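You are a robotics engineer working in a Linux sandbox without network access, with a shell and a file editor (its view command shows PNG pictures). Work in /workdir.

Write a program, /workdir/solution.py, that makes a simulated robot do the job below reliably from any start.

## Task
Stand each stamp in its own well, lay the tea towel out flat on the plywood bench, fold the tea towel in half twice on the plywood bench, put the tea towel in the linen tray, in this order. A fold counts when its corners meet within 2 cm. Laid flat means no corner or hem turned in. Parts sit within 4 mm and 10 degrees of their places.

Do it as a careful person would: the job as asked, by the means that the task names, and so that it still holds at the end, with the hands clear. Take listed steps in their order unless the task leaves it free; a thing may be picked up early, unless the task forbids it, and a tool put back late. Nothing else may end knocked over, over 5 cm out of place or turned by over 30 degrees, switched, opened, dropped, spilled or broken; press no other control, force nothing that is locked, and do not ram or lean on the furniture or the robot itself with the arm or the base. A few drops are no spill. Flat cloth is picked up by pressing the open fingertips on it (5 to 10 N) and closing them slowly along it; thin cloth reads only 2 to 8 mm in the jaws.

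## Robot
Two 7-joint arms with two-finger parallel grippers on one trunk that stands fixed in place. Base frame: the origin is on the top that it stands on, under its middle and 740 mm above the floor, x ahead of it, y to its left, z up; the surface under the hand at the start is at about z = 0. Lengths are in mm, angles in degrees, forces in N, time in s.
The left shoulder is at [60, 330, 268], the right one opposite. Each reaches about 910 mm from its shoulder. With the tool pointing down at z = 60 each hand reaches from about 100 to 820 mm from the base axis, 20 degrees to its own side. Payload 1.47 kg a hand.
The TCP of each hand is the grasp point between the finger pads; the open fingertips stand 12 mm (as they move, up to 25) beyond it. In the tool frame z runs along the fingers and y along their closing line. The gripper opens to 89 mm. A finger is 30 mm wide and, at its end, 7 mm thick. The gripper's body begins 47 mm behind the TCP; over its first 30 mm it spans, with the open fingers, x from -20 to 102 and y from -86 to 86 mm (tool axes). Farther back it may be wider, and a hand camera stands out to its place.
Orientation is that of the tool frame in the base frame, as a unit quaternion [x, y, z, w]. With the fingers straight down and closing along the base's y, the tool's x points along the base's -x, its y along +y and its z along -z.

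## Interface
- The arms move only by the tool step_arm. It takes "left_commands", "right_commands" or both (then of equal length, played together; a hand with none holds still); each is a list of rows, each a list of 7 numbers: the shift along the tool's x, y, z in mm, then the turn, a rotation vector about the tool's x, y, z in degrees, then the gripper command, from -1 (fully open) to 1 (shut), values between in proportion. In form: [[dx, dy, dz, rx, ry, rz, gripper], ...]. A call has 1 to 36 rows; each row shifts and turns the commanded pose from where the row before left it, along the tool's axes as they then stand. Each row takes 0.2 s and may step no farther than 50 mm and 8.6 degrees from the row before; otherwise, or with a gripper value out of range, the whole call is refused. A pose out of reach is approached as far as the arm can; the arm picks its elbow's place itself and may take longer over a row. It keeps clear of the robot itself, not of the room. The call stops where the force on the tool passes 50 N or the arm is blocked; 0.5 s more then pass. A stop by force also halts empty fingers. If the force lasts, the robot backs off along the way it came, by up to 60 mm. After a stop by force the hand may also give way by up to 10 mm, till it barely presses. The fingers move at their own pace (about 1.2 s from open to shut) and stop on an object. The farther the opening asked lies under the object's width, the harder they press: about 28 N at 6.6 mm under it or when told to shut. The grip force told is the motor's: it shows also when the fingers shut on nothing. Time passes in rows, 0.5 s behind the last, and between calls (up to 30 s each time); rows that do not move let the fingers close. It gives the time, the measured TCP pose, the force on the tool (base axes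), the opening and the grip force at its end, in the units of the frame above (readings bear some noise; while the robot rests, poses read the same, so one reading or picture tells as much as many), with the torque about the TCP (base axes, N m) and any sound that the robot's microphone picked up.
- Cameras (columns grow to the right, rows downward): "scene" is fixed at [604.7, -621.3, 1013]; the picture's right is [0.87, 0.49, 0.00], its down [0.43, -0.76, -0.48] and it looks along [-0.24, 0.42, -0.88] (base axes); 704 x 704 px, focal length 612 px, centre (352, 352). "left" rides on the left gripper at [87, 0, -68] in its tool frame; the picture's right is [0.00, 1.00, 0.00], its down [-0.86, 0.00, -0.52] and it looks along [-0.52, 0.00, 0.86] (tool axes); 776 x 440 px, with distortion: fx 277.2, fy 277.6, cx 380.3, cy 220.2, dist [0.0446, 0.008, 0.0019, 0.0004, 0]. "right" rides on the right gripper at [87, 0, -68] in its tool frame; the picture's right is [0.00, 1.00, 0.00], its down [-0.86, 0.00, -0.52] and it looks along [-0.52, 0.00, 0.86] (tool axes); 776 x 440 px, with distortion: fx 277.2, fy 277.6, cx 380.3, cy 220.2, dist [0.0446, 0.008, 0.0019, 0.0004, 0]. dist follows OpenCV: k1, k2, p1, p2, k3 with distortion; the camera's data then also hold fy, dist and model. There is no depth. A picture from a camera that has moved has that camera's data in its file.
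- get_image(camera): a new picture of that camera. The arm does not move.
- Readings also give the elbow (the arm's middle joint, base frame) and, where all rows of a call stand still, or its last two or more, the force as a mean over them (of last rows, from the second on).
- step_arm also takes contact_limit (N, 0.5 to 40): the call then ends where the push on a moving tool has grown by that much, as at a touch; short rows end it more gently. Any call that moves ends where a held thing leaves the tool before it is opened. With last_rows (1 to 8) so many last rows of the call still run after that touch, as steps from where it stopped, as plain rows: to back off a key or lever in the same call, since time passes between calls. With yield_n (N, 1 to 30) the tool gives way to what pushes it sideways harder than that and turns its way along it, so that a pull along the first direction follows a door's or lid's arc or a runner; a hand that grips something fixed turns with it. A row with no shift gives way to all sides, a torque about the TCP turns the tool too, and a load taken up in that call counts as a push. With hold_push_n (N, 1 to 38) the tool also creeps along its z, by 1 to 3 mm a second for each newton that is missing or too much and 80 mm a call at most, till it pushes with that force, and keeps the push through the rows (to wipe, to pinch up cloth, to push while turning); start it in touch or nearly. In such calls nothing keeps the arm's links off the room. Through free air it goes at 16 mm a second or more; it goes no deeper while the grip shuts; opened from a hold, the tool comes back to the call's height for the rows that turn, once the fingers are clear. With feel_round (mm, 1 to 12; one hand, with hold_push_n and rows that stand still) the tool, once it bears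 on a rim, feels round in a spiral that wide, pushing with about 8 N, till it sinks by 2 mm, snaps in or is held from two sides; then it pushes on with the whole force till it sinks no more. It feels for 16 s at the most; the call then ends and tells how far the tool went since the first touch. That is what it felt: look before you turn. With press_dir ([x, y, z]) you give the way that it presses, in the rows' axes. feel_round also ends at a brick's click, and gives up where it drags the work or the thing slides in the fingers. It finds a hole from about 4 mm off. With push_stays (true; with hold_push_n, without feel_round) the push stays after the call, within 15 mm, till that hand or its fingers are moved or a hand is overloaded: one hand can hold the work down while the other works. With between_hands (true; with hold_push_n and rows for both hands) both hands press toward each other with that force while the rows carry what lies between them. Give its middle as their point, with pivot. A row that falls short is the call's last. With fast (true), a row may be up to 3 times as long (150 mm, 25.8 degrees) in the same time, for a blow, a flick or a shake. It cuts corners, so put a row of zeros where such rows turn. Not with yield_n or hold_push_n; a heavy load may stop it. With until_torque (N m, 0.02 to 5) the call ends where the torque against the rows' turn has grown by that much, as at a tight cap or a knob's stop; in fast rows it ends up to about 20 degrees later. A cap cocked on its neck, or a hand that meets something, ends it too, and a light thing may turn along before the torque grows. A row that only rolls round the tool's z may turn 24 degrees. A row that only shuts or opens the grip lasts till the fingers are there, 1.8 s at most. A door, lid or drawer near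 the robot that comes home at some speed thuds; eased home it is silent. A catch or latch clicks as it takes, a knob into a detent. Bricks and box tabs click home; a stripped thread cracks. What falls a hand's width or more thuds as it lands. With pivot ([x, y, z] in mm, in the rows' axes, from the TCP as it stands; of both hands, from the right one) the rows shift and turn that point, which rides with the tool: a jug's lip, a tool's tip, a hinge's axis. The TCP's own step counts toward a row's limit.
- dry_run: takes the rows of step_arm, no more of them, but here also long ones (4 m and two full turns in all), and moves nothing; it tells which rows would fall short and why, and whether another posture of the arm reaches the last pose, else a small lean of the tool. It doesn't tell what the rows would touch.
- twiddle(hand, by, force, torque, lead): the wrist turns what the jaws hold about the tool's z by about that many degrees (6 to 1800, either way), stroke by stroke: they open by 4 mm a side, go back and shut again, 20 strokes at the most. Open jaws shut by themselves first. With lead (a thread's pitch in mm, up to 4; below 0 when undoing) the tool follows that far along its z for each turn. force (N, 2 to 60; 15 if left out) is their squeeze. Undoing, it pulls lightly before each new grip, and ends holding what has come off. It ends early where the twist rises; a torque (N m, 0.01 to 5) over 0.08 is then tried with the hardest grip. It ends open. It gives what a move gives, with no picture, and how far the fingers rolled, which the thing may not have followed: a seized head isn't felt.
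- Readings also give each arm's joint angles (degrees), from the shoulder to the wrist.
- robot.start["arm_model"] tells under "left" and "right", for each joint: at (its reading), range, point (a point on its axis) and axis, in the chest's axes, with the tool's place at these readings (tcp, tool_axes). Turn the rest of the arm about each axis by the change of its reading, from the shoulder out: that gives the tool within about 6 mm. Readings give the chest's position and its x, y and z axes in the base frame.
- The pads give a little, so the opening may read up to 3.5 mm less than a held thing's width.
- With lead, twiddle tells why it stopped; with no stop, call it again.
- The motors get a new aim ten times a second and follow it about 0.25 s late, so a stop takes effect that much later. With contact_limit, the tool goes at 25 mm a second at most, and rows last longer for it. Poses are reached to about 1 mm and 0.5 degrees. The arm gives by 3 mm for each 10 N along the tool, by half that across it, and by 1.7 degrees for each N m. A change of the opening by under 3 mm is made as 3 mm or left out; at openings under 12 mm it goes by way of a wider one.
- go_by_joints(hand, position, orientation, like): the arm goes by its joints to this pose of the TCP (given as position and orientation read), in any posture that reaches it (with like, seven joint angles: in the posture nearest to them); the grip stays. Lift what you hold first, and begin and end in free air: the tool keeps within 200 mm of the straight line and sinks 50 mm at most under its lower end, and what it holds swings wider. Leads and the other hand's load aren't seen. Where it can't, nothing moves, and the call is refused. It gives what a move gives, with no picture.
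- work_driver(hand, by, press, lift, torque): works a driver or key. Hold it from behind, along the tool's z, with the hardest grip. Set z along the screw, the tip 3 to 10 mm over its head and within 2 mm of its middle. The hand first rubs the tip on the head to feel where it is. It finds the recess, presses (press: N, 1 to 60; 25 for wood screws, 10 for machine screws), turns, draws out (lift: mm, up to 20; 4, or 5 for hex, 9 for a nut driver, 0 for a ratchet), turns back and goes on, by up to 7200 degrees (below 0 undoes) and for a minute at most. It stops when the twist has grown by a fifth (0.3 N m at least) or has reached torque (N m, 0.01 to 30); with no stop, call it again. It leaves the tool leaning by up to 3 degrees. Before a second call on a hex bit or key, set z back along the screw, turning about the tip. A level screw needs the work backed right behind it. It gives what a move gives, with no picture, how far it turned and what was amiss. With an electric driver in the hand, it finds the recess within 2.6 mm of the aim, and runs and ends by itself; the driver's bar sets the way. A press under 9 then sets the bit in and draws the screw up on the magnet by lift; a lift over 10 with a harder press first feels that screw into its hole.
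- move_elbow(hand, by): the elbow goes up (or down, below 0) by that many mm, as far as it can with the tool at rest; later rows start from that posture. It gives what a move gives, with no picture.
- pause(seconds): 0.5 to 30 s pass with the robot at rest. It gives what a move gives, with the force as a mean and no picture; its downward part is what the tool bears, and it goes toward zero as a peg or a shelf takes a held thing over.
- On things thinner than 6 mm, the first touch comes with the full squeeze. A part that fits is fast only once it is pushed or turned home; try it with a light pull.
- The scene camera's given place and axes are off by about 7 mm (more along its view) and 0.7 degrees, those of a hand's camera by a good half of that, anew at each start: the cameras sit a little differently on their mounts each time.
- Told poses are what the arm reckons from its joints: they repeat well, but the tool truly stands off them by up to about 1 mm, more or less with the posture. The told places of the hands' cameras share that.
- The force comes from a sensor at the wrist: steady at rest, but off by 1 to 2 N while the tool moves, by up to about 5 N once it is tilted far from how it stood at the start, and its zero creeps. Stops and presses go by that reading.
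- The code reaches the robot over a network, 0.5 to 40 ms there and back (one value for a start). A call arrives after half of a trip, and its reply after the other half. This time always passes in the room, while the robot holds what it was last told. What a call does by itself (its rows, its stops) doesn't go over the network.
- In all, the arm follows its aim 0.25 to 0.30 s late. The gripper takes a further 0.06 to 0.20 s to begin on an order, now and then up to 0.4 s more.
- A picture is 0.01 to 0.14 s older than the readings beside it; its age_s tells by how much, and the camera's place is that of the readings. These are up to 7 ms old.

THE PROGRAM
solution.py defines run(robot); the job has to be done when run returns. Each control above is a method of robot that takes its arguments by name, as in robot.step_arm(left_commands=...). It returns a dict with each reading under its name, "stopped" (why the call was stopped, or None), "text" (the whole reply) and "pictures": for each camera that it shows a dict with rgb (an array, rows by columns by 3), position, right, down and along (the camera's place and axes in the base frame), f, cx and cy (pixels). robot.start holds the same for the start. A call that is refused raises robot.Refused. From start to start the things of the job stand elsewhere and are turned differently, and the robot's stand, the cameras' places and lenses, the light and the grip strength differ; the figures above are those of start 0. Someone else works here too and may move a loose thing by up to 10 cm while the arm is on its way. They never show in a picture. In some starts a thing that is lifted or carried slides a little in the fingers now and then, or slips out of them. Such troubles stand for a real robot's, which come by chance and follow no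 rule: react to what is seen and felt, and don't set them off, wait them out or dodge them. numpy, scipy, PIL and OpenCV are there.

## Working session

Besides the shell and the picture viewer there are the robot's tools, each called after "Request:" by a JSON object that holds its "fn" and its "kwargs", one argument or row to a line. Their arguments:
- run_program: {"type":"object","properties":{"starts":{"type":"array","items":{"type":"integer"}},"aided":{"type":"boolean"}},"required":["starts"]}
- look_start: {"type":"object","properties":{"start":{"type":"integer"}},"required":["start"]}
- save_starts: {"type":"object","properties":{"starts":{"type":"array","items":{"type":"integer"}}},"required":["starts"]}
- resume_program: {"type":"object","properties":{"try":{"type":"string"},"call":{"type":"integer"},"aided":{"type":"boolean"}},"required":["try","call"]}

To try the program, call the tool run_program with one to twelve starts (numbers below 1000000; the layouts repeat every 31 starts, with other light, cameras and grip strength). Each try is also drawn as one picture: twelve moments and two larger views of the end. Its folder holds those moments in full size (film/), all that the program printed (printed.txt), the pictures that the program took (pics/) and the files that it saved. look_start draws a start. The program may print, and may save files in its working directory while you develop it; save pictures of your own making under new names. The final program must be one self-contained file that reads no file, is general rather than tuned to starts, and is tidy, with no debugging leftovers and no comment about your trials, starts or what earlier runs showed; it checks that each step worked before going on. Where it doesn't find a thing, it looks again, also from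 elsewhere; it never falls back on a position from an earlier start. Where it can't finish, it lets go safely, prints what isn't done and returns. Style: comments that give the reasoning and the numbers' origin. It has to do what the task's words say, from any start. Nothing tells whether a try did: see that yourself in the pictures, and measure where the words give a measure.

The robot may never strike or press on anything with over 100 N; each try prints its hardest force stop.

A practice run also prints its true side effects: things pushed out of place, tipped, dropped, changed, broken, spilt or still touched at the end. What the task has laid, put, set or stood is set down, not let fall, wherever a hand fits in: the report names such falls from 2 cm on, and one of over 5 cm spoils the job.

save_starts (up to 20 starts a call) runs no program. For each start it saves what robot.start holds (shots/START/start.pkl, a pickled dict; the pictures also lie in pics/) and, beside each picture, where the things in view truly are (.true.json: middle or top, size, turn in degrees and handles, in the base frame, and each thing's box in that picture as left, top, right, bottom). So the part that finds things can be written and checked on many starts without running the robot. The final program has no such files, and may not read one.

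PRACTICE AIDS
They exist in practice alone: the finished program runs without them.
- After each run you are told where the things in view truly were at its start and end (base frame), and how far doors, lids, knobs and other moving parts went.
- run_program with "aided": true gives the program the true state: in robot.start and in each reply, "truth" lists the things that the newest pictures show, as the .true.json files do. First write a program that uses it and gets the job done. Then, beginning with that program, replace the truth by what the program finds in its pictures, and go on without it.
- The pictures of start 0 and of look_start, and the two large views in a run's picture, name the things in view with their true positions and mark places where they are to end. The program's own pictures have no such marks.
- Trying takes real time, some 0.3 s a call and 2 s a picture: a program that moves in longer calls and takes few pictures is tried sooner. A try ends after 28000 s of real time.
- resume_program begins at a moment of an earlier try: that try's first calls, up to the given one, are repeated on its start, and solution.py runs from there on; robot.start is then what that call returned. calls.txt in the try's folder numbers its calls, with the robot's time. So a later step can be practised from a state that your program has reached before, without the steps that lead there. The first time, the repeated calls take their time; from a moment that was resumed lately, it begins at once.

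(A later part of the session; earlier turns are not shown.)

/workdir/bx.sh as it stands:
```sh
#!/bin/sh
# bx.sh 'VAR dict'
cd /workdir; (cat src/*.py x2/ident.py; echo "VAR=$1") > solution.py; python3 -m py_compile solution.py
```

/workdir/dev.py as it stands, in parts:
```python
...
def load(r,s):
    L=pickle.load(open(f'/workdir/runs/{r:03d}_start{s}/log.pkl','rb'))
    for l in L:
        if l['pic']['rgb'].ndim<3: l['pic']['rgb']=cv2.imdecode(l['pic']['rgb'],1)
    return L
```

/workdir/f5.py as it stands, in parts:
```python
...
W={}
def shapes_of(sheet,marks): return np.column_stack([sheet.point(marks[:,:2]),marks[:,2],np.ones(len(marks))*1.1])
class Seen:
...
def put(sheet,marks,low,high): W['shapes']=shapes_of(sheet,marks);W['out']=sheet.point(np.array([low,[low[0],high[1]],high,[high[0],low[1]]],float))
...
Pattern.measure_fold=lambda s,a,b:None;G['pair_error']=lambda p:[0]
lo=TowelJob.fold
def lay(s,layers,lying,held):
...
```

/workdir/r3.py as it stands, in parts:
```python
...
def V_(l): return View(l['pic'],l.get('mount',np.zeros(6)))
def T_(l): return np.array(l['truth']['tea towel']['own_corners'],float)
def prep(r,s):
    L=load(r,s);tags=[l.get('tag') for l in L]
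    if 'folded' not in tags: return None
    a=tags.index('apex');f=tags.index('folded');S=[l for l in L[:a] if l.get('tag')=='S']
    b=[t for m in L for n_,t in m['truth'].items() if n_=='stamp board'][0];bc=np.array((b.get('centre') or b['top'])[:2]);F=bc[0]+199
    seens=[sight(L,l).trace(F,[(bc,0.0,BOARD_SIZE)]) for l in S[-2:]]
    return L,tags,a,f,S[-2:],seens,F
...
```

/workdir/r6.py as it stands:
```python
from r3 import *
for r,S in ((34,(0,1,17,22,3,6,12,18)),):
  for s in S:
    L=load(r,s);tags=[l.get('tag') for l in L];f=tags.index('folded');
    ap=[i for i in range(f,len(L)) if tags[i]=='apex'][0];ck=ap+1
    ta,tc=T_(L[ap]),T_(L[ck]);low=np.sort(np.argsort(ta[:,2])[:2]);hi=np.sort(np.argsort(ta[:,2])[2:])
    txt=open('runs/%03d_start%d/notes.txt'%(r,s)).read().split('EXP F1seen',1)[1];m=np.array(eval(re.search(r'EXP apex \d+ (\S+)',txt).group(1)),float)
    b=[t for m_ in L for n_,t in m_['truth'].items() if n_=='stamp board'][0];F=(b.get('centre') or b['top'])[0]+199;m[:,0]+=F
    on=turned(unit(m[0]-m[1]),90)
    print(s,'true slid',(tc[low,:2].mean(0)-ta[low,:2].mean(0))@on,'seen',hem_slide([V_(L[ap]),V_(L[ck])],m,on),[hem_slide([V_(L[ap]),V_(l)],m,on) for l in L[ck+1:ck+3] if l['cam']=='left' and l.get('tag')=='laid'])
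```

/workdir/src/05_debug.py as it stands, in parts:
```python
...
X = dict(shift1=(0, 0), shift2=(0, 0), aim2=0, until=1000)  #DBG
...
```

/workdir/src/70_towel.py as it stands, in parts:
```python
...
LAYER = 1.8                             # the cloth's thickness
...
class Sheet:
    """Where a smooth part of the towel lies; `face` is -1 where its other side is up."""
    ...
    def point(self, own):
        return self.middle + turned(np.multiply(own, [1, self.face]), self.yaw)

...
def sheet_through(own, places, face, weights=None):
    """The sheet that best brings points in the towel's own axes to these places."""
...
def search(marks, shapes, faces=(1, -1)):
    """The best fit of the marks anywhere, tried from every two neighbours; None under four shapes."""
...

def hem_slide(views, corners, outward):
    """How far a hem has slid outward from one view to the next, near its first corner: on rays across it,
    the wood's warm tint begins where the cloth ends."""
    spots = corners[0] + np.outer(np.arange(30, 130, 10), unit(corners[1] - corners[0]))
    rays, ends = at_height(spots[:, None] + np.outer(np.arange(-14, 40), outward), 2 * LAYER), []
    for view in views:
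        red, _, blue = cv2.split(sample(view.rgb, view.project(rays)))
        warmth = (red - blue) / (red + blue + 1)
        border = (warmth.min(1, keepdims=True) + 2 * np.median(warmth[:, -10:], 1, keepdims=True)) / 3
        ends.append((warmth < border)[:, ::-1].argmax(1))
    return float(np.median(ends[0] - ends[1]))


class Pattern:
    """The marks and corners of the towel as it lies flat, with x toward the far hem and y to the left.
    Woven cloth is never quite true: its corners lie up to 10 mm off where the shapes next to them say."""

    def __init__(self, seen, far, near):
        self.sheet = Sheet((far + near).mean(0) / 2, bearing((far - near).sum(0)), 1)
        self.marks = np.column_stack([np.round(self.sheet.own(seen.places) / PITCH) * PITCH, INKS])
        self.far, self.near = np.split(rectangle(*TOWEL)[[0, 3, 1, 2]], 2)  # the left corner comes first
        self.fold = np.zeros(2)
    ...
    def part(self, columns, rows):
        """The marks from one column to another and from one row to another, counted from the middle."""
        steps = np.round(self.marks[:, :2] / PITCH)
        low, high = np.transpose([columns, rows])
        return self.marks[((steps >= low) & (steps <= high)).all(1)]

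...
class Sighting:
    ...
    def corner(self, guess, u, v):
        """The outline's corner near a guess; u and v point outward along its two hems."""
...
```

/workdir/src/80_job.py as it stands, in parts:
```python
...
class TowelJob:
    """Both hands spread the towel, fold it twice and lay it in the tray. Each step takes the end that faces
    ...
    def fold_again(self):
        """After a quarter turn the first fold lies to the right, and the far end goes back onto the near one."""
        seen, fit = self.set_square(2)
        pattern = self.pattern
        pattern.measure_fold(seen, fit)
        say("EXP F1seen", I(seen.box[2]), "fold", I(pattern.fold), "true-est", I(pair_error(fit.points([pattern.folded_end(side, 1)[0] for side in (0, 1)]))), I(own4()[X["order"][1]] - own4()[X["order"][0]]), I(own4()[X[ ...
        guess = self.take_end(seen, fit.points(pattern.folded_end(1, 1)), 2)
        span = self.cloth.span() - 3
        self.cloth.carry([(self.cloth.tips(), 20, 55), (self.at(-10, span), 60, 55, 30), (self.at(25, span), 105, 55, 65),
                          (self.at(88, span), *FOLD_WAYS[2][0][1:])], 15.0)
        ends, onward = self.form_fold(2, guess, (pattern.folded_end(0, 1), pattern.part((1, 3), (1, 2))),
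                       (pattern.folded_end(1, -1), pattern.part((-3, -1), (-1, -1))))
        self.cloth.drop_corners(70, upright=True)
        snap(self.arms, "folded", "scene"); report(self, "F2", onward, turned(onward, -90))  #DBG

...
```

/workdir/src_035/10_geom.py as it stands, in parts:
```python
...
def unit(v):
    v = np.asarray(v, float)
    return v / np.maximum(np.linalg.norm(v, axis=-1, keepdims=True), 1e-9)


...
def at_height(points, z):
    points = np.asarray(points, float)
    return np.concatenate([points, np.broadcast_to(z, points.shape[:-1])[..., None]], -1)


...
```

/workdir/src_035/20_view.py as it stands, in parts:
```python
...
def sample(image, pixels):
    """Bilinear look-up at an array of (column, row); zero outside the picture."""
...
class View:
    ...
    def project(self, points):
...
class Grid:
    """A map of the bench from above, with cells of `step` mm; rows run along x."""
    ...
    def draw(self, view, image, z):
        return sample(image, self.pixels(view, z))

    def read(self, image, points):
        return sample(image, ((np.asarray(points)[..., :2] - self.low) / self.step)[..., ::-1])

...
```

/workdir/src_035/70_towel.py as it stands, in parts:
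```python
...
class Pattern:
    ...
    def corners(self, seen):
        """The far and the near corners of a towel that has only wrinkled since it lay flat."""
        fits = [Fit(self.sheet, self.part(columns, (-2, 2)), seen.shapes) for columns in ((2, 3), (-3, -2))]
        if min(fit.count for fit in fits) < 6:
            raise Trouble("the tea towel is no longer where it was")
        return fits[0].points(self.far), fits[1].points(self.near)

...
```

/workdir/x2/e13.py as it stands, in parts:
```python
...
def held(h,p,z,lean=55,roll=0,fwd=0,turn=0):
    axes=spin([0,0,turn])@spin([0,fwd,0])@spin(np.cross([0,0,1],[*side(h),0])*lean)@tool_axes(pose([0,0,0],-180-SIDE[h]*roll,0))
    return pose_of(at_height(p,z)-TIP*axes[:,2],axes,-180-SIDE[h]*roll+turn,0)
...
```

```bash
cd /workdir && sed -n 248,266p src/80_job.py; cat src/00_head.py src/10_geom.py src/20_view.py
```

```text
            place, pull = places[places[:, 0].argmin()], np.array([-140, self.lane - middle[1]])
        say("EXP tug", I(place - own4()[2, :2]), I(pull), column, smooth.sum(1), first, last)  #DBG
        self.tugs += 1
        end = np.clip(place + pull, [150, self.lane - 170], [self.front - 40, self.board_side - 25])
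        hand = LEFT if place[1] > -150 else RIGHT
        yaw = nearest(bearing(pull) + 90, easy_yaw(hand, place), 180)
        self.cloth.take_ridges({hand: place}, {hand: yaw})
        self.arms.go({hand: [tip_pose(hand, at_height(place + (end - place) * gone, z), yaw, 0)
                             for gone, z in ((0, 30), (0.3, 80), (0.8, 70), (1, 14))]}, 20.0)
        self.cloth.drop_ridges()

    def draw_back(self, seen, fit):
        """Pull a smooth towel that sticks out over the front edge back onto the bench, by its near part."""
        places = fit.places[(fit.places[:, 0] > 225) & (fit.places[:, 0] < max(fit.places[:, 0].min() + 85, 300))]
        if len(places) < 2 or np.ptp(places[:, 1]) < 200:
            return False
        by = np.clip(fit.points(rectangle(*TOWEL))[:, 0].max() - self.front + 22, 18, 80)
        note("EXP draw back", round(by))  #DBG
        self.cloth.slide({LEFT: places[places[:, 1].argmax()], RIGHT: places[places[:, 1].argmin()]},
import cv2
import numpy as np
from scipy.spatial.transform import Rotation


# ---------------------------------------------------------------- geometry

def unit(v):
    v = np.asarray(v, float)
    return v / np.maximum(np.linalg.norm(v, axis=-1, keepdims=True), 1e-9)


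def heading(deg):
    return np.array([np.cos(np.radians(deg)), np.sin(np.radians(deg))])


def bearing(v):
    return float(np.degrees(np.arctan2(v[1], v[0])))


def nearest(angle, to, period=360.0):
    """The angle, shifted by whole periods, that lies nearest to another."""
    return to + (angle - to + period / 2) % period - period / 2


def turned(points, deg):
    c, s = heading(deg)
    return np.asarray(points, float) @ np.array([[c, s], [-s, c]])


def square_to(line, side):
    """The direction at a right angle to a line, on the side that a vector points to."""
    normal = turned(unit(line), 90)
    return normal if normal @ side > 0 else -normal


def at_height(points, z):
    points = np.asarray(points, float)
    return np.concatenate([points, np.broadcast_to(z, points.shape[:-1])[..., None]], -1)


def spin(vector):
    """Rotation matrix of a rotation vector in degrees."""
    return cv2.Rodrigues(np.radians(np.asarray(vector, float)))[0]


def ring(count, rx, ry, first=0.0):
    a = np.radians(first + np.arange(count) * 360.0 / count)
    return np.stack([rx * np.cos(a), ry * np.sin(a)], -1)


def rectangle(length, width):
    return np.array([[1, 1], [-1, 1], [-1, -1], [1, -1]]) * [length / 2, width / 2]


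def grown(polygon, by):
    """A convex, counter-clockwise polygon with every side moved outward."""
    side = unit(np.roll(polygon, -1, 0) - polygon)
    after = np.stack([side[:, 1], -side[:, 0]], -1)
    before = np.roll(after, 1, 0)
    return polygon + by * (after + before) / (1 + (after * before).sum(1, keepdims=True))


def along_edges(starts, ends, step):
    """Points about a step apart on straight edges: points, directions, edge numbers."""
    counts = np.maximum(1, np.round(np.linalg.norm(ends - starts, axis=1) / step)).astype(int)
    edge = np.repeat(np.arange(len(counts)), counts)
    share = (np.arange(len(edge)) - (np.cumsum(counts) - counts)[edge] + 0.5) / counts[edge]
    span = (ends - starts)[edge]
    return starts[edge] + share[:, None] * span, unit(span), edge


def outline(polygon, step):
    return along_edges(polygon, np.roll(polygon, -1, 0), step)[:2]


def box_distance(points, box):
    """Distance from points to a box (middle, yaw, size) seen from above; below 0 inside it."""
    middle, yaw, size = box
    over = np.abs(turned(np.asarray(points)[..., :2] - middle, -yaw)) - np.asarray(size) / 2
    return np.linalg.norm(np.maximum(over, 0), axis=-1) + np.minimum(over.max(-1), 0)


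def within(points, polygon, margin=0.0):
    """Which points lie in a convex, counter-clockwise polygon that has grown by `margin`."""
    side = unit(np.roll(polygon, -1, 0) - polygon)
    offset = points[..., None, :] - polygon
    return (offset[..., 0] * side[:, 1] - offset[..., 1] * side[:, 0]).max(-1) < margin


def hull_of(points):
    """Numbers of the points that form their convex hull, counter-clockwise."""
    return cv2.convexHull(np.float32(points), returnPoints=False).ravel()


def crossing(origins, directions):
    """The point nearest to several rays."""
    flat = [np.eye(3) - np.outer(d, d) for d in directions]
    return np.linalg.lstsq(np.concatenate(flat), np.concatenate([f @ o for f, o in zip(flat, origins)]),
                           rcond=None)[0]


def solve(residuals, start, rounds=3):
    """Gauss-Newton on a few parameters that are all of the order of mm and degrees."""
    x = np.array(start, float)
    for _ in range(rounds):
        r = residuals(x)
        jacobian = np.stack([(residuals(x + 0.01 * e) - r) / 0.01 for e in np.eye(len(x))], 1)
        x -= np.linalg.solve(jacobian.T @ jacobian + 1e-4 * np.eye(len(x)), jacobian.T @ r)
    return x


# ---------------------------------------------------------------- pictures

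# The handles, the wells' rims and the towel's print share eight colours, in this order.
RED, BLUE, GREEN, YELLOW, ORANGE, PURPLE, PINK, TEAL = range(8)
PAINTS = [(225, 85, 75), (75, 115, 195), (90, 165, 85), (240, 200, 60),
          (245, 165, 85), (165, 115, 205), (245, 165, 200), (95, 195, 195)]
# Where each lies in hue (degrees) and saturation, from deep shade to glare. Wood borders on
# orange and yellow, and the board on teal, so these three begin at a higher saturation.
GAMUTS = [[(-2, .33), (12, .40), (15, 1), (-12, 1), (-12, .58), (-1, .54)],
          [(201, .25), (238, .2), (238, 1), (201, 1)],
          [(78, .28), (140, .22), (147, .4), (147, 1), (78, 1)],
          [(33, .72), (45, .52), (56, .38), (68, .36), (68, 1), (32, 1)],
          [(16, .5), (25, .56), (32, .68), (32, 1), (16, 1)],
          [(246, .15), (292, .14), (316, .38), (300, 1), (246, 1)],
          [(294, .07), (338, .08), (358, .36), (358, .54), (334, .6), (302, .2)],
          [(152, .36), (197, .37), (197, 1), (152, 1)]]


def gamut_table(corners):
    """A gamut with soft borders, to be looked up by saturation (per cent) and hue."""
    table = np.zeros((101, 3 * 360), np.float32)
    cv2.fillPoly(table, [np.int32(np.multiply(corners, [1, 100]) + [360, 0])], 1.0)
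    return cv2.GaussianBlur(table, (0, 0), 1.8).reshape(101, 3, 360).sum(1)


GAMUT_TABLES = [gamut_table(corners) for corners in GAMUTS]


def sample(image, pixels):
    """Bilinear look-up at an array of (column, row); zero outside the picture."""
    flat = np.asarray(pixels, np.float32).reshape(-1, 2)
    count = len(flat)
    rows = np.zeros((count // 1024 + 1, 1024, 2), np.float32)  # remap takes no long rows
    rows.reshape(-1, 2)[:count] = flat
    values = cv2.remap(image, rows, None, cv2.INTER_LINEAR)
    values = values.reshape(-1, *image.shape[2:])[:count]
    return values.reshape(*np.shape(pixels)[:-1], *image.shape[2:])


def ramp(value, low, high):
    return np.clip((value - low) / (high - low), 0, 1)


class View:
    """A picture and its camera. `mount` corrects the told place of the camera:
    a shift (mm) and a turn (degrees), both in the camera's own axes."""

    def __init__(self, picture, mount=np.zeros(6)):
        self.rgb = cv2.GaussianBlur(np.asarray(picture["rgb"], np.float32), (0, 0), 0.8)
        u, _, vt = np.linalg.svd(np.array([picture[k] for k in ("right", "down", "along")], float))
        self.told = np.array(picture["position"], float), u @ vt
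        self.focal = np.array([picture["f"], picture.get("fy", picture["f"])], float)
        self.centre = np.array([picture["cx"], picture["cy"]], float)
        self.dist = np.array(picture.get("dist", np.zeros(5)), float)
        self.hsv = cv2.cvtColor(self.rgb / 255, cv2.COLOR_RGB2HSV)
        self.maps = {}
        self.covers = []  # outlines (pixels) of things that are known to stand in the way
        self.remount(mount)

    def remount(self, mount):
        position, axes = self.told
        self.position = position + mount[:3] @ axes
        self.axes = spin(mount[3:]).T @ axes

    def project(self, points):
        q = (np.asarray(points, float) - self.position) @ self.axes.T
        x, y = (q[..., i] / np.maximum(q[..., 2], 1.0) for i in (0, 1))
        k1, k2, p1, p2, k3 = self.dist
        r = np.minimum(x * x + y * y, 9.0)
        radial = 1 + r * (k1 + r * (k2 + r * k3))
        return np.stack([x * radial + 2 * p1 * x * y + p2 * (r + 2 * x * x),
                         y * radial + 2 * p2 * x * y + p1 * (r + 2 * y * y)], -1) * self.focal + self.centre

    def rays(self, pixels):
        """Directions in the base frame in which these pixels look."""
        lens = np.array([[self.focal[0], 0, self.centre[0]], [0, self.focal[1], self.centre[1]], [0, 0, 1]])
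        flat = cv2.undistortPoints(np.reshape(pixels, (-1, 1, 2)).astype(float), lens, self.dist)
        return unit(at_height(flat.reshape(np.shape(pixels)), 1.0) @ self.axes)

    def scale(self, point):
        """Pixels per mm at a point."""
        return self.focal[0] / max((point - self.position) @ self.axes[2], 20.0)

    def sees(self, points, margin=3):
        pixels = self.project(points)
        return ((pixels >= margin) & (pixels < np.array(self.rgb.shape[1::-1]) - margin)).all(-1)

    def cover(self, points):
        pixels = self.project(points)
        self.covers.append(pixels[hull_of(pixels)])

    def shows(self, points, margin=3):
        """Which points are in the picture with nothing known in front of them."""
        shown, pixels = self.sees(points, margin), self.project(points)
        for polygon in self.covers:
            shown = shown & ~within(pixels, polygon, margin)
        return shown

    def colour(self, k):
        """How surely each pixel has colour k, from 0 to 1."""
        if k not in self.maps:
            hue, saturation, value = cv2.split(self.hsv)
            inside = GAMUT_TABLES[k][np.int32(saturation * 100 + 0.5), np.int32(hue + 0.5) % 360]
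            self.maps[k] = np.float32(inside * ramp(value, 0.18, 0.28))  # black has no hue to trust
        return self.maps[k]

    def across(self, points, directions):
        """Pixels of points on edges, and the edges' normals in the picture."""
        pixels = self.project(points)
        along = unit(self.project(points + 0.5 * directions) - pixels)
        return pixels, np.stack([along[..., 1], -along[..., 0]], -1)

    def contrast(self, pixels, normals):
        """Change of colour over two pixels across an edge, relative to the brightness there."""
        a, b = sample(self.rgb, pixels + normals), sample(self.rgb, pixels - normals)
        return np.linalg.norm(a - b, axis=-1) / (np.linalg.norm(a + b, axis=-1) / 2 + 60)

    def snap(self, points, directions, reach, width=0.0):
        """The picture's edges within `reach` pixels of a model's: pixels, normals, weights.
        With a `width` (mm, on level ground) it finds the middle of painted lines instead."""
        pixels, normals = self.across(points, directions)
        steps = np.linspace(-reach, reach, 2 * int(2 * reach) + 1)
        line = pixels[:, None] + steps[:, None] * normals[:, None]
        strength = self.contrast(line, normals[:, None])
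        if width:
            border = self.project(points + width / 2 * np.cross(directions, [0, 0, 1])) - pixels
            border = ((border * normals).sum(-1, keepdims=True) * normals)[:, None]
            strength = np.sqrt(self.contrast(line + border, normals[:, None])
                               * self.contrast(line - border, normals[:, None]))
        peak = np.zeros_like(strength, bool)
        peak[:, 1:-1] = (strength[:, 1:-1] >= strength[:, :-2]) & (strength[:, 1:-1] > strength[:, 2:])
        best = (np.sqrt(strength) * peak * np.exp(-(steps / reach) ** 2)).argmax(1)
        each, inner = np.arange(len(best)), np.clip(best, 1, len(steps) - 2)
        before, top, after = (strength[each, inner + i] for i in (-1, 0, 1))
        fine = np.clip(0.5 * (after - before) / np.maximum(2 * top - before - after, 1e-6), -1, 1)
        offset = steps[inner] + fine * (steps[1] - steps[0])
        weight = peak[each, best] * ramp(top, 0.02, 0.12) * self.shows(points)
        weight = weight / (1 + (2 * offset / reach) ** 2)
        return pixels + offset[:, None] * normals, normals, np.sqrt(weight)

    def misfit(self, points, found):
        pixels, normals, weights = found
        return ((self.project(points) - pixels) * normals).sum(-1) * weights


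class Grid:
    """A map of the bench from above, with cells of `step` mm; rows run along x."""

    def __init__(self, low, high, step):
        self.low, self.step = np.array(low, float), step
        self.xy = np.stack(np.meshgrid(np.arange(low[0], high[0], step),
                                       np.arange(low[1], high[1], step), indexing="ij"), -1)

    def pixels(self, view, z):
        return view.project(at_height(self.xy, z)).astype(np.float32)

    def draw(self, view, image, z):
        return sample(image, self.pixels(view, z))

    def read(self, image, points):
        return sample(image, ((np.asarray(points)[..., :2] - self.low) / self.step)[..., ::-1])

    def peak(self, image):
        return self.xy[np.unravel_index(image.argmax(), image.shape)]
```

```bash
cd /workdir && cat > r7.py <<'E'
from r3 import *
out=[]
for s in (0,17,12,6):
    r=34
    L=load(r,s);tags=[l.get('tag') for l in L];f=tags.index('folded');
    ap=[i for i in range(f,len(L)) if tags[i]=='apex'][0];ck=ap+1
    ta,tc=T_(L[ap]),T_(L[ck]);low=np.sort(np.argsort(ta[:,2])[:2])
    txt=open('runs/%03d_start%d/notes.txt'%(r,s)).read().split('EXP F1seen',1)[1];m=np.array(eval(re.search(r'EXP apex \d+ (\S+)',txt).group(1)),float)
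    b=[t for m_ in L for n_,t in m_['truth'].items() if n_=='stamp board'][0];F=(b.get('centre') or b['top'])[0]+199;m[:,0]+=F
    print(s,m,ta[low],tc[low],tags[ap:ap+5],[l['cam'] for l in L[ap:ap+5]])
    g=Grid(m[0]+[-70,-190],m[0]+[110,50],0.5)
    row_=[]
    for l in (L[ap],L[ck]):
        v=V_(l);im=np.uint8(g.draw(v,v.rgb,3.6))[...,::-1].copy()
        for p in T_(l)[low]: cv2.circle(im,tuple(np.int32((p[:2]-g.low)/g.step)[::-1].tolist()),3,(0,0,255),-1)
        for p in m: cv2.circle(im,tuple(np.int32((p[:2]-g.low)/g.step)[::-1].tolist()),3,(255,0,0),-1)
        row_.append(im[::-1,::-1])
    out.append(np.hstack(row_))
cv2.imwrite('v/a.jpg',np.vstack([np.hstack(out[:2]),np.hstack(out[2:])]))
E
python3 r7.py
```

```text
0 [[ 321.   69.]
 [ 321. -148.]] [[319.  68.   1.]
 [318.  64.   2.]] [[309.  67.   1.]
 [308.  63.   2.]] ['apex', 'check', 'laid', 'laid', 'folded'] ['left', 'left', 'scene', 'left', 'scene']
17 [[ 366.  -31.]
 [ 362. -249.]] [[370. -31.   1.]
 [368. -38.   2.]] [[361. -31.   1.]
 [359. -38.   2.]] ['apex', 'check', 'laid', 'laid', 'folded'] ['left', 'left', 'scene', 'left', 'scene']
12 [[ 268.   22.]
 [ 262. -192.]] [[276.  26.   1.]
 [267.  15.   5.]] [[264.  26.   1.]
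 [256.  14.   5.]] ['apex', 'check', 'trouble', 'trouble', 'trouble'] ['left', 'left', 'scene', 'scene', 'scene']
6 [[ 266.   22.]
 [ 266. -196.]] [[274.  25.   1.]
 [267.  14.   3.]] [[261.  24.   1.]
 [255.  13.   3.]] ['apex', 'check', 'trouble', 'F1', 'trouble'] ['left', 'left', 'scene', 'left', 'scene']
```

View /workdir/v/a.jpg

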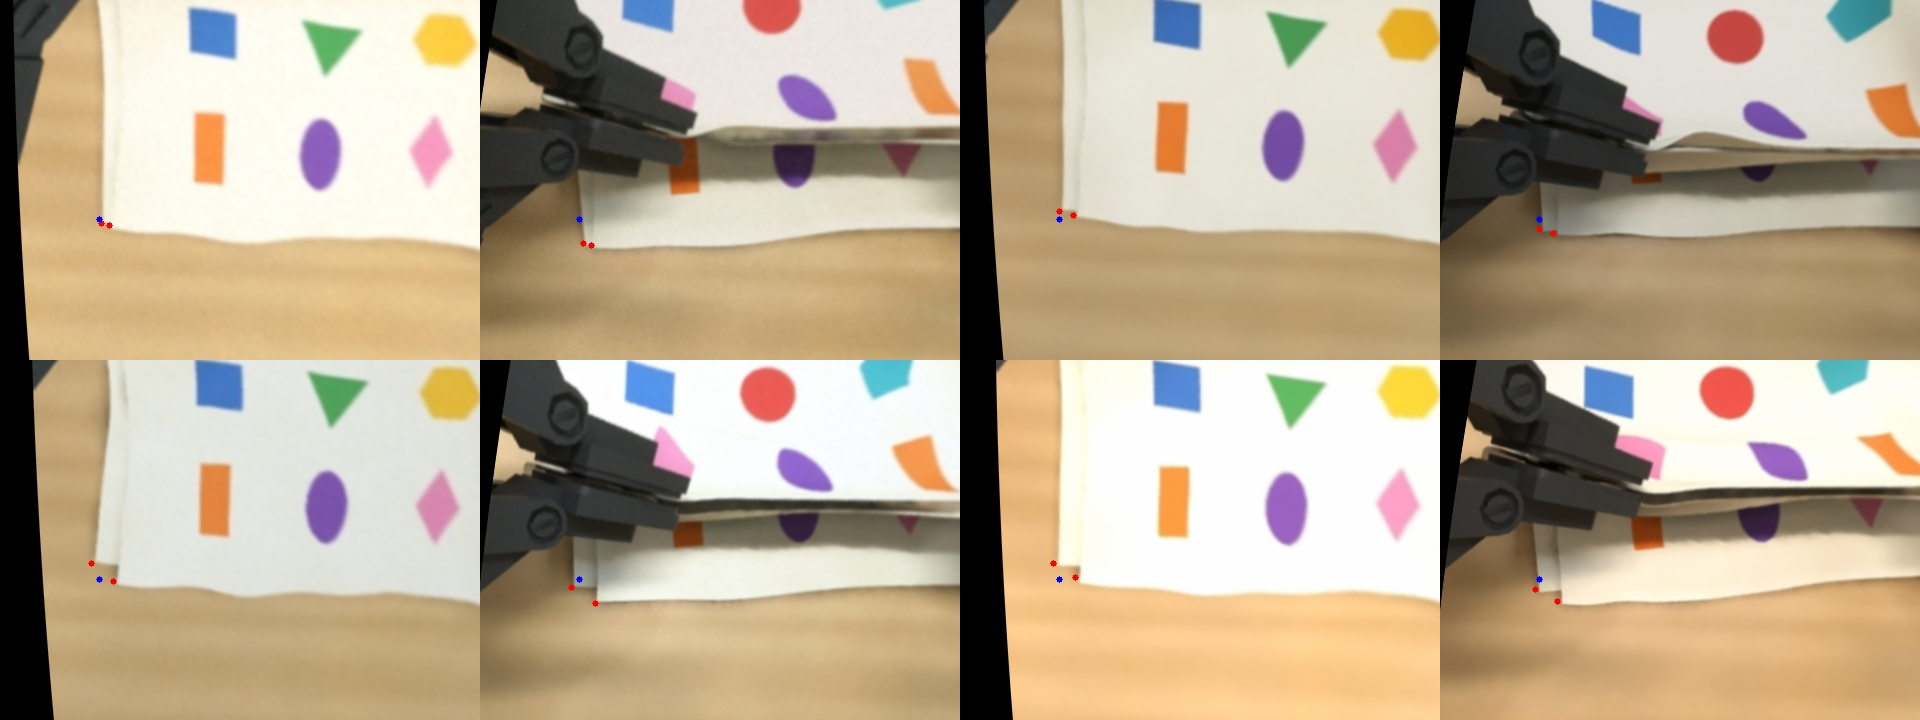

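```bash
cd /workdir && python3 - <<'E'
import re
p='src/70_towel.py';s=open(p).read()
a=s.index('def hem_slide');b=s.index('class Pattern')
s=s[:a]+'''def hem_slide(views, corners, outward):
    """How far a hem has slid outward at its first corner from one view to the next. On rays across it, the wood's
    warm tint begins where the cloth ends. It mostly swings, so the slide is followed into the corner."""
    along = np.arange(20, 130, 10)
    spots = corners[0] + np.outer(along, unit(corners[1] - corners[0]))
    rays, ends = at_height(spots[:, None] + np.outer(np.arange(-14, 40), outward), 2 * LAYER), []
    for view in views:
        red, _, blue = cv2.split(sample(view.rgb, view.project(rays)))
        warmth = (red - blue) / (red + blue + 1)
        border = (warmth.min(1, keepdims=True) + 2 * np.median(warmth[:, -10:], 1, keepdims=True)) / 3
        ends.append((warmth < border)[:, ::-1].argmax(1))
    return theilslopes(ends[0] - ends[1], along)[1]


'''+s[b:]
open(p,'w').write(s)
p='src/00_head.py';s=open(p).read()
if 'theil' not in s: s=s.rstrip('\n')+'\nfrom scipy.stats import theilslopes\n'
open(p,'w').write(s)
E
python3 r6.py; python3 -c "import scipy;print(scipy.__version__)"; grep -h "EXP F2\|EXP lay\|EXP F1 \|EXP T " runs/034_start{0,1,17,22,3,6,12,18}/notes.txt | cut -c1-170
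```

```text
0 true slid 10.0 seen 9.0 [np.float64(6.833333333333333)]
1 true slid 3.0219625641871533 seen 4.333333333333334 [np.float64(5.333333333333334)]
17 true slid 8.998485358454438 seen 8.0 [np.float64(0.16666666666666674)]
22 true slid 1.0223480952153052 seen 2.0 [np.float64(-13.0)]
3 true slid 5.992285350251708 seen 2.3333333333333335 [np.float64(1.3333333333333335)]
6 true slid 12.5 seen 10.0 []
12 true slid 11.481469432900479 seen 6.833333333333333 []
18 true slid 0.0 seen 0.0 []
1.16.1
EXP lay 11 over -10 [-18,-1] (5, '[-10,4]') 356.4
EXP F1 left [-3,2,1] right [5,0,5]
EXP lay 24 over -13 [-13,-14] (3, '[-13,-9]') 451.0
EXP F2 D [-1,4,-1] A [-8,18,4] B [-6,1,4] MAX 20
EXP F2seen [226,159] [17, 4, 21, 8, 17, 8] true-est [[10,0],[-7,5],[-3,10],[-7,12]] 5
EXP lay 11 over -7 [1,-14] (5, '[-7,3]') 358.3
EXP lay 4 over -10 [-2,-18] (5, '[-11,3]') 367.1
EXP F1 left [0,-4,6] right [-6,-4,1]
EXP lay 24 over 2 [-7,15] (3, '[2,-3]') 468.9
EXP F2 D [5,-17,0] A [-2,-6,3] B [-7,2,2] MAX 23
EXP F2seen [224,171] [18, 10, 7, 23, 8, 13] true-est [[1,9],[-16,16],[2,1],[-6,8]] 6
EXP T D [-42,-126,0] A [-2,-5,2] B [9,-20,3] MAX 132
EXP lay 11 over -16 [-23,-8] (5, '[-16,4]') 286.7
EXP F1 left [-9,-2,19] right [5,0,0]
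EXP lay 32 over 0 [2,-1] (3, '[0,-9]') 384.5
EXP F2 D [-1,7,-1] A [4,15,8] B [3,-3,7] MAX 18
EXP F2seen [228,159] [19, 7, 18, 12, 13, 7] true-est [[12,4],[-7,6],[2,2],[-5,4]] 6
EXP T D [8,-4,-1] A [16,-2,5] B [0,-2,4] MAX 16
EXP lay 11 over -15 [-3,-26] (5, '[-15,0]') 353.3
EXP F1 left [10,-2,1] right [-1,1,2]
EXP lay 32 over 0 [0,0] (3, '[0,5]') 452.1
EXP F2 D [1,-10,-1] A [6,-14,2] B [3,-10,4] MAX 15
EXP F2seen [222,163] [10, 4, 14, 5, 11, 6] true-est [[7,-2],[-3,1],[-3,2],[-5,6]] 6
EXP T D [-10,2,-1] A [-15,6,2] B [-10,-3,4] MAX 16
EXP lay 11 over -19 [-26,-11] (5, '[-19,5]') 343.5
EXP F1 left [-10,-9,2] right [13,-3,0]
EXP lay 24 over -12 False (1, '[-18,-8]') 516.7
EXP F2 D [10,10,-2] A [-1,27,15] B [7,-5,13] MAX 33
EXP F2seen [227,160] [33, 13, 30, 20, 27, 14] true-est [[16,-9],[-14,5],[1,7],[-10,-1]] 5
EXP T D [4,1,-2] A [16,-6,5] B [-13,-5,6] MAX 29
EXP lay 11 over -14 [-20,-6] (5, '[-14,9]') 374.8
EXP F1 left [-8,7,3] right [12,5,12]
EXP lay 24 over 0 [5,-5] (3, '[1,-13]') 471.4
EXP lay 11 over -16 [-28,-2] (5, '[-15,1]') 370.1
EXP F1 left [-2,5,2] right [9,-2,0]
EXP lay 32 over -2 [2,-6] (3, '[-1,-12]') 467.3
EXP lay 11 over -12 [-7,-16] (5, '[-11,3]') 404.9
EXP F1 left [-24,1,4] right [-4,2,2]
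EXP lay 40 over 1 [5,-3] (3, '[1,10]') 502.6
```

```bash
cd /workdir && cat fake.py | head -80; cat q1.py | head -20; cat src/50_arms.py
```

```text
# fake.py: run the experiment's later phases against a kinematic dummy, to catch plain errors
import sys,types,numpy as np
src=open('/workdir/solution.py').read();G={};exec(compile(src,'solution.py','exec'),G)
from dev import load,truth
from ik import Arm
globals().update({k:v for k,v in G.items() if k[0]!='_' and k!='load'})
class A(G['Arms']):
    def __init__(s):
        s.poses={h:PARKED[h].copy() for h in PARKED};s.mount={h:np.zeros(6) for h in PARKED};s.now={'stopped':None,'time':0};s.rowsn=0
        s.robot=types.SimpleNamespace(get_image=lambda camera:LOG.append({}));s.k={h:Arm(h) for h in PARKED}
        for h in PARKED:
            t,R=s.k[h].fk(s.k[h].q)[:2];p0=pose_of(t,R,easy_yaw(h,t)+s.k[h].q[6]*SIDE[h],89)
            for u in np.linspace(0,1,40): p=p0+(PARKED[h]-p0)*u;s.k[h].go(p[:3],tool_axes(p))
    def width(s,h): return 4.0
    def step(s,paths,**o):
        bad={}
        for h,p in paths.items():
            for q in p:
                e=s.k[h].go(q[:3],tool_axes(q));el=s.k[h].elbow
                if h==LEFT and el[1]>385: print('   WALL',X.get('name'),np.int32(q[:6]).tolist(),np.int32(el).tolist()) if '-w' in sys.argv else 0
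                if e[0]>2 or e[1]>1.5 or el[0]<-100: bad[h]=(np.int32(changed(q,back=-TIP)[:6]).tolist(),np.int32(e).tolist(),np.int32(s.k[h].q).tolist(),np.int32(el).tolist())
            s.poses[h]=np.array(p[-1]);s.rowsn+=len(p)/len(paths)+2.5/len(paths)
        if '-v' in sys.argv: print(X.get('name'),*[(h[0],np.int32(s.tip(h)).tolist(),np.int32(s.poses[h][3:]).tolist(),np.int32(s.k[h].q).tolist(),np.int32(s.k[h].elbow).tolist()) for h in paths])
        if bad: print('   BAD',X.get('name'),bad)
    def raise_elbow(s,h):
        here=s.pose(h);reach=(here[:3]-WRIST*tool_axes(here)[:,2])[:2]-SHOULDER[h];s.k[h].go(here[:3],tool_axes(here))
        e=s.k[h].elbow[:2]-SHOULDER[h];a=turned(e,-bearing(reach))[1]
        if abs(a)>50 or h==LEFT and min(a,e[1])>18: s.k[h].raise_elbow();s.rowsn+=5
    def wound(s,h): return abs(s.k[h].q[2])>55
    def unwind(s,h,aim):
        easy,sign=easy_yaw(h,aim),SIDE[h];s.k[h].q=np.array([-sign*(easy+180),-10,0,120,0,70,sign*(aim[3]-easy)],float);s.k[h].go(aim[:3],tool_axes(aim),40);s.poses[h]=changed(aim,opening=s.poses[h][6])
        if '-v' in sys.argv: print('UNWOUND',h,np.int32(s.k[h].q))
from dev import *
def sight(L,l):
    b=[t for m in L for n_,t in m['truth'].items() if n_=='stamp board'][0];bc=np.array((b.get('centre') or b['top'])[:2])
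    return Sighting(View(l['pic'],l.get('mount',np.zeros(6))),[(bc,0.0,BOARD_SIZE)])
if __name__=='__main__':
  for r in map(int,sys.argv[1].split(',')):
    for d in sorted(glob.glob('runs/%03d_start*'%r)):
        s=int(d.split('start')[1])
        try: L=load(r,s)
        except Exception as e: continue
        S=[l for l in L if l.get('tag')=='S' and 'tea towel' in l['truth']][:7];out=[];last=None;n=0
        for l in S:
            try: seen=sight(L,l)
            except Exception: continue
            t=l['truth']['tea towel'];c=np.array(t['own_corners'])
            k=seen.shares>.5
            if k.sum()<25 and k[[5,9,10,14]].all() and not out:
                v=unit(seen.places[9]-seen.places[5]);u=turned(v,90);u*=np.sign(u@(seen.places[14]-seen.places[9]))
                last=(I((c[3,:2]-seen.places[9])@np.array([u,v]).T),I((c[0,:2]-seen.places[5])@np.array([u,v]).T),int(k[19]))
            if k.sum()>=34:


# ---------------------------------------------------------------- the arms

LEFT, RIGHT = "left", "right"
SHOULDER = {LEFT: np.array([60.0, 330.0]), RIGHT: np.array([60.0, -330.0])}
SHOULDER_HEIGHT = 268.0
WRIST, WRIST_OFFSET = 247.0, 76.0  # the wrist's bend lies that far behind the TCP and beside the tool's axis
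DOWN = np.diag([-1.0, 1.0, -1.0])  # the tool's axes with the fingers straight down, at yaw 0
WIDE = 89.0                        # the gripper's full opening
TIP = 24.5                         # from the TCP to the ends of nearly shut fingers
CAMERA = np.array([87.0, 0.0, -68.0])  # the hand camera in the tool's axes


class Trouble(Exception):
    """A step didn't go as planned. The caller looks again and tries anew."""


def pose(point, yaw, opening, pitch=0.0, roll=0.0):
    """A hand's pose as seven numbers that can be interpolated. The camera looks along the yaw's
    heading from behind the fingers; a pitch above 0 leans the hand over with the camera on top."""
    return np.array([*point, yaw, pitch, roll, opening], float)


def tool_axes(p):
    return Rotation.from_euler("ZYX", p[3:6], degrees=True).as_matrix() @ DOWN


def pose_of(position, axes, about_yaw, opening):
    yaw, pitch, roll = Rotation.from_matrix(axes @ DOWN).as_euler("ZYX", degrees=True)
    return pose(position, nearest(yaw, about_yaw), opening, pitch, roll)


def changed(p, z=None, opening=None, up=0.0, back=0.0):
    """A pose at another height or opening, raised, or drawn back along the fingers."""
    p = p.copy()
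    p[:3] += np.array([0, 0, up]) - back * tool_axes(p)[:, 2]
    p[2] = p[2] if z is None else z
    p[6] = p[6] if opening is None else opening
    return p


def finger_length(opening):
    """From the TCP to the fingertips, which swing on an arc as they close."""
    return 12 + (TIP - 11.5) * np.sqrt(max(1 - (opening / WIDE) ** 2, 0))


def easy_yaw(hand, point):
    """The yaw at which the wrist is in the middle of its 175 degrees to either side."""
    return bearing(np.asarray(point)[:2] - SHOULDER[hand]) - 180


def tip_pose(hand, tip, yaw, opening, lean=(0.0, 0.0), level=False):
    """The pose with the fingertips at a point. The hand's top leans by `lean` (degrees toward x and y), and
    by as much more as the arm needs: upper arm and forearm make 649 mm, the elbow folds no tighter than
    to 245 mm, and with a high wrist nearer than 300 mm it would stick out behind, at the wall.
    With `level` the hand only leans so that both fingertips stay equally high."""
    away = tip[:2] - SHOULDER[hand]
    toward = heading(yaw) if level else unit(away) if np.linalg.norm(away) > 450 else heading(0)
    for more in sorted(range(-40, 41), key=abs):
        axes = spin(np.cross([0, 0, 1], [*lean + more * toward, 0])) @ tool_axes(pose([0, 0, 0], yaw, 0))
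        wrist = tip - (TIP + WRIST) * axes[:, 2] - [*SHOULDER[hand], SHOULDER_HEIGHT]
        along = wrist @ axes[:, 2]
        stretch = np.hypot(np.sqrt(wrist @ wrist - along ** 2) - WRIST_OFFSET, along)
        if np.hypot(*wrist[:2]) > 245 + 55 * ramp(wrist[2], 0, 180) and stretch < 635:
            break
    return pose_of(tip - TIP * axes[:, 2] + [0, 0, 15 * abs(axes[2, 0])], axes, yaw, opening)


class Arms:
    """Both arms, moved by poses. step_arm counts from the pose last commanded, and its readings
    scatter by 0.3 mm, so that pose is kept here and only drawn a little toward each reading."""

    def __init__(self, robot):
        self.robot, self.now = robot, robot.start
        self.mount = {hand: np.zeros(6) for hand in SHOULDER}
        self.poses = {hand: self.reading(hand, self.width(hand)) for hand in SHOULDER}

    def width(self, hand):
        return self.now[hand + "_gripper_width"]

    def force(self, hand):
        return np.array(self.now[hand + "_force"], float)

    def pose(self, hand):
        return self.poses[hand].copy()

    def tip(self, hand):
        return changed(self.pose(hand), back=-TIP)[:3]

    def reading(self, hand, opening):
        """The measured pose, with the yaw counted on through full turns as the wrist has it."""
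        position = self.now[hand + "_position"]
        wrist = self.now[hand + "_joint angles"][6] * (1 if hand == LEFT else -1)
        axes = Rotation.from_quat(self.now[hand + "_orientation"]).as_matrix()
        return pose_of(position, axes, easy_yaw(hand, position) + wrist, opening)

    def step(self, paths, **options):
        """One call of step_arm. Returns None on arrival, or else why it ended early."""
        self.now = self.robot.step_arm(
            **{hand + "_commands": self.rows(hand, path) for hand, path in paths.items()}, **options)
        ended, pressing = self.now["stopped"], "hold_push_n" in options
        for hand, path in paths.items():
            off = self.reading(hand, path[-1][6]) - path[-1]
            off[3] = off[3] if abs(off[3]) < 270 else nearest(off[3], 0)
            if not (ended or pressing) and (np.linalg.norm(off[:3]) > 8 or np.abs(off[3:6]).max() > 5):
                ended = "the %s arm fell short" % hand
            self.poses[hand] = path[-1] + off * (1.0 if ended or pressing else 0.25)
        trace(self, paths)  #DBG
        return ended

    def rows(self, hand, poses):
        here = self.pose(hand)
        position, axes, rows = here[:3], tool_axes(here), []
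        for p in poses:
            shift = (p[:3] - position) @ axes
            turn = Rotation.from_matrix(axes.T @ tool_axes(p)).as_rotvec(degrees=True)
            shift *= 49.5 / max(49.5, np.linalg.norm(shift))
            turn *= 8.55 / max(8.55, np.linalg.norm(turn))
            rows.append(np.round([*shift, *turn, np.clip(1 - 2 * p[6] / WIDE, -1, 1)], 4).tolist())
            position, axes = position + axes @ shift, axes @ spin(turn)
        return rows

    def between(self, paths, step):
        """Rows of all these hands' poses, up to `step` mm and a row's turn apart."""
        points = np.array([[self.pose(hand), *path] for hand, path in paths.items()]).swapaxes(0, 1)
        poses = []
        for start, change in zip(points, np.diff(points, axis=0)):
            rows = int(np.ceil(max(1, np.linalg.norm(change[:, :3], axis=1).max() / step,
                                   np.abs(change[:, 3:6]).sum(1).max() / 8.4) - 1e-6))
            poses += [start + change * (row + 1) / rows for row in range(rows)]
        return np.array(poses)

    def move(self, paths, step=45.0, **options):
        """Take one hand or both through lists of poses, at up to `step` mm a row.
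        Returns None on arrival, or else why the move ended early."""
        poses = self.between(paths, step)
        for first in range(0, len(poses), 35):
            part = poses[first:first + 35]
            if not options:
                part = np.concatenate([part, part[-1:]])  # a row of rest lets the late arm catch up
            ended = self.step({hand: part[:, i] for i, hand in enumerate(paths)}, **options)
            if ended and not self.now["stopped"]:  # an arm that only lagged gets there with a second call
                note("     short", self.now["text"][:200].replace("\n", " "))  #DBG
                here = np.array([self.pose(hand) for hand in paths])
                part = part[np.abs(part - here)[..., :6].sum((1, 2)).argmin():]
                ended = self.step({hand: part[:, i] for i, hand in enumerate(paths)}, **options)
            if ended:
                return ended
        return None

    def raise_elbow(self, hand):
        """As the wrist turns, the elbow drifts sideways, toward the walls. At its highest it is back in line."""
        here = self.pose(hand)
        reach = (here[:3] - WRIST * tool_axes(here)[:, 2])[:2] - SHOULDER[hand]
        elbow = self.now[hand + "_elbow"][:2] - SHOULDER[hand]
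        aside = turned(elbow, -bearing(reach))[1]
        if abs(aside) > 50 or hand == LEFT and min(aside, elbow[1]) > 18:  # the nearest wall is on the left
            before = self.now[hand + "_elbow"]  #DBG
            self.now = self.robot.move_elbow(hand=hand, by=150)
            note("     elbow", hand, int(aside), before, self.now[hand + "_elbow"], self.reading(hand, here[6]) - here, self.now["time"])  #DBG

    def wound(self, hand):
        """An elbow that has swung round the shoulder leaves the first and third joints turned against each other."""
        return abs(self.now[hand + "_joint angles"][2]) > 55

    def unwind(self, hand, aim):
        """Go by the joints to an upright pose, in the posture that has the elbow above the shoulder."""
        easy, sign = easy_yaw(hand, aim), 1 if hand == LEFT else -1
        try:
            self.now = self.robot.go_by_joints(
                hand=hand, position=aim[:3].tolist(), orientation=Rotation.from_matrix(tool_axes(aim)).as_quat().tolist(),
                like=[-sign * (easy + 180), -10, 0, 120, 0, 70, sign * (aim[3] - easy)])
        except self.robot.Refused as refusal:
            say("EXP refused", refusal)  #DBG
            return
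        self.poses[hand] = self.reading(hand, self.pose(hand)[6])
        note("EXP unwound", hand, self.now[hand + "_joint angles"]); trace(self, [hand])  #DBG

    def go(self, paths, step=45.0):
        """A move through free air, which has to arrive. The elbow drifts by 1 mm for each degree of a turn
        or each 6 mm sideways, so a long move is made in parts."""
        poses = self.between(paths, step)
        swing = np.cumsum((np.abs(np.diff(poses, axis=0, prepend=poses[:1])) * [0, 1 / 6, 0, 1, 0, 0, 0]).max((1, 2)))
        parts = int(swing[-1] // (65 if LEFT in paths else 110)) + 1
        for part in np.split(poses, np.searchsorted(swing, swing[-1] * np.arange(1, parts) / parts)):
            for i, hand in enumerate(paths):
                if np.abs(part[:, i] - self.pose(hand))[:, :4].max() > 50:
                    self.raise_elbow(hand)
            stopped = self.move({hand: part[:, i] for i, hand in enumerate(paths)}, step)
            if stopped:
                raise Trouble(stopped)

    def grip(self, openings, **options):
        """Move only the fingers; such a row lasts till they are there."""
        self.step({hand: [changed(self.pose(hand), opening=opening)] for hand, opening in openings.items()},
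                  **options)

    def travel(self, hand, aim, height):
        """Up to a height that clears everything, across, and down to a pose."""
        here = self.pose(hand)
        self.go({hand: [changed(here, z=max(here[2], height)), changed(aim, z=max(aim[2], height)), aim]})

    def look(self, hand):
        """A picture of the hand's camera, in which the places of its own fingers are known."""
        view = View(self.robot.get_image(camera=hand)["pictures"][hand], self.mount[hand])
        here, half = self.pose(hand), self.width(hand) / 2
        tip = finger_length(2 * half)
        for side in (-1, 1):
            finger = [[x, side * y, z] for x in (-15, 15) for y, z in
                      ((half, tip), (half + 9, tip), (half, -30), (half + 30, -30))]
            view.cover(here[:3] + finger @ tool_axes(here).T)
        return view
```

```bash
cd /workdir && python3 - <<'E'
s=open('f5.py').read()
a=s.index('lo=TowelJob.fold');b=s.index('def tw_')
s=s[:a]+'''lo=TowelJob.form_fold
Seen.corner=lambda s,g,u,v:g
G['hem_slide']=lambda *a:0.0
def lay(s,layers,guess,lying,held):
    X['name']='lay%d'%layers;P=s.pattern;g=Sheet(guess.middle+[5,12],guess.yaw+2,guess.face);top=sheet_through(held[0],g.point(lying[0]),1)
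    W['shapes']=np.vstack([shapes_of(g,lying[1]),shapes_of(top,held[1])]);r=lo(s,layers,guess,lying,held)
    if layers==1: put(top,P.part((1,3),(-2,2)),[0,-154],[219,154])
    else: put(top,P.part((-3,-1),(-2,-1)),[-219,-154],[0,0])
    X['name']='after%d'%layers
    return r
TowelJob.form_fold=lay
'''+s[b:]
open('f5.py','w').write(s)
E
./bx.sh "{}" && python3 f5.py 0,6,3,1 -p 2>&1 | cut -c1-220 | head -90
```

```text
start 0
flat? 99 35 False None [-605,-605,-605,-605] 0
EXP hover 25 25 35
EXP out 20 20 [[0,0],[0,0]] true [[-635,-104],[-635,204]]
EXP hold [4.0, 4.0]
EXP hold [4.0, 4.0]
EXP hang slant 0.0
EXP hold [4.0, 4.0]
flat? 3 35 True None [-605,-605,-605,-605] 0
EXP draw back 42
   BAD slide1 {'right': ([234, -169, 60, -179, -6, 0], [0, 0], [-6, -41, 51, 166, 42, 57, 6], [-103, -269, 509])}
EXP hover 35 35 35
flat? 3 35 False None [-605,-605,-605,-605] 0
EXP slant 24.9 true 0.0 [0,0,0,0] [[-572,-124],[-583,184],[-135,-84],[-145,224]] 0
EXP hover 35 35 35
EXP slant -0.0 true 0.0 [0,0,0,0] [[-572,-112],[-583,196],[-135,-96],[-145,212]] 0
EXP hover 25 25 35
EXP out 20 20 [[0,0],[0,0]] true [[-635,-104],[-635,204]]
EXP hold [4.0, 4.0]
EXP hold [4.0, 4.0]
EXP hang slant 0.0
EXP hold [4.0, 4.0]
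EXP hold [4.0, 4.0]
EXP apex 10 [[-21,174],[-10,-134]] true [[-584,-124],[-595,184]]
EXP hold [4.0, 4.0]
   over [0,0] 5
EXP lay [0,0] miss [19,2] 0
EXP hold [4.0, 4.0]
EXP apex 10 [[-21,174],[-10,-134]] true [[-584,-124],[-595,184]]
EXP hold [4.0, 4.0]
   over [0,0] 5
EXP lay [-12,-2] miss [19,2] 0
EXP hold [4.0, 4.0]
EXP apex 10 [[-21,174],[-10,-134]] true [[-584,-124],[-595,184]]
EXP hold [4.0, 4.0]
   over [0,0] 5
EXP lay [-24,-3] miss [19,2] 0
EXP hold [4.0, 4.0]
EXP apex 10 [[-21,174],[-10,-134]] true [[-584,-124],[-595,184]]
EXP hold [4.0, 4.0]
   over [0,0] 5
EXP lay [-36,-5] miss [19,2] 0
EXP hold [4.0, 4.0]
EXP apex 10 [[-21,174],[-10,-134]] true [[-584,-124],[-595,184]]
EXP hold [4.0, 4.0]
   over [0,0] 5
EXP lay [-48,-6] miss [19,2] 0
EXP hold [4.0, 4.0]
EXP laid None
EXP hover 15 15 15
Traceback (most recent call last):
  File "/workdir/f5.py", line 56, in <module>
    print('start',s);r=T.run();T.cloth.park(SIDE);print('   ',r,'lane',int(T.lane),'shift',I(T.tray_shift),'rows',a.rowsn,'elbow x min',int(np.min(E,0)[0]),'y max',int(np.max(E,0)[1]),'wall',b[1]+355)
                       ~~~~~^^
  File "solution.py", line 2397, in run
    steps[done]()
    ~~~~~~~~~~~^^
  File "solution.py", line 2331, in fold_again
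    say("EXP F1seen", I(seen.box[2]), "fold", I(pattern.fold), "true-est", I(pair_error(fit.points([pattern.folded_end(side, 1)[0] for side in (0, 1)]))), I(own4()[X["order"][1]] - own4()[X["order"][0]]), I(own4()[X["ord
                                                                                                                                                                    ~^^^^^^^^^
KeyError: 'order'
```

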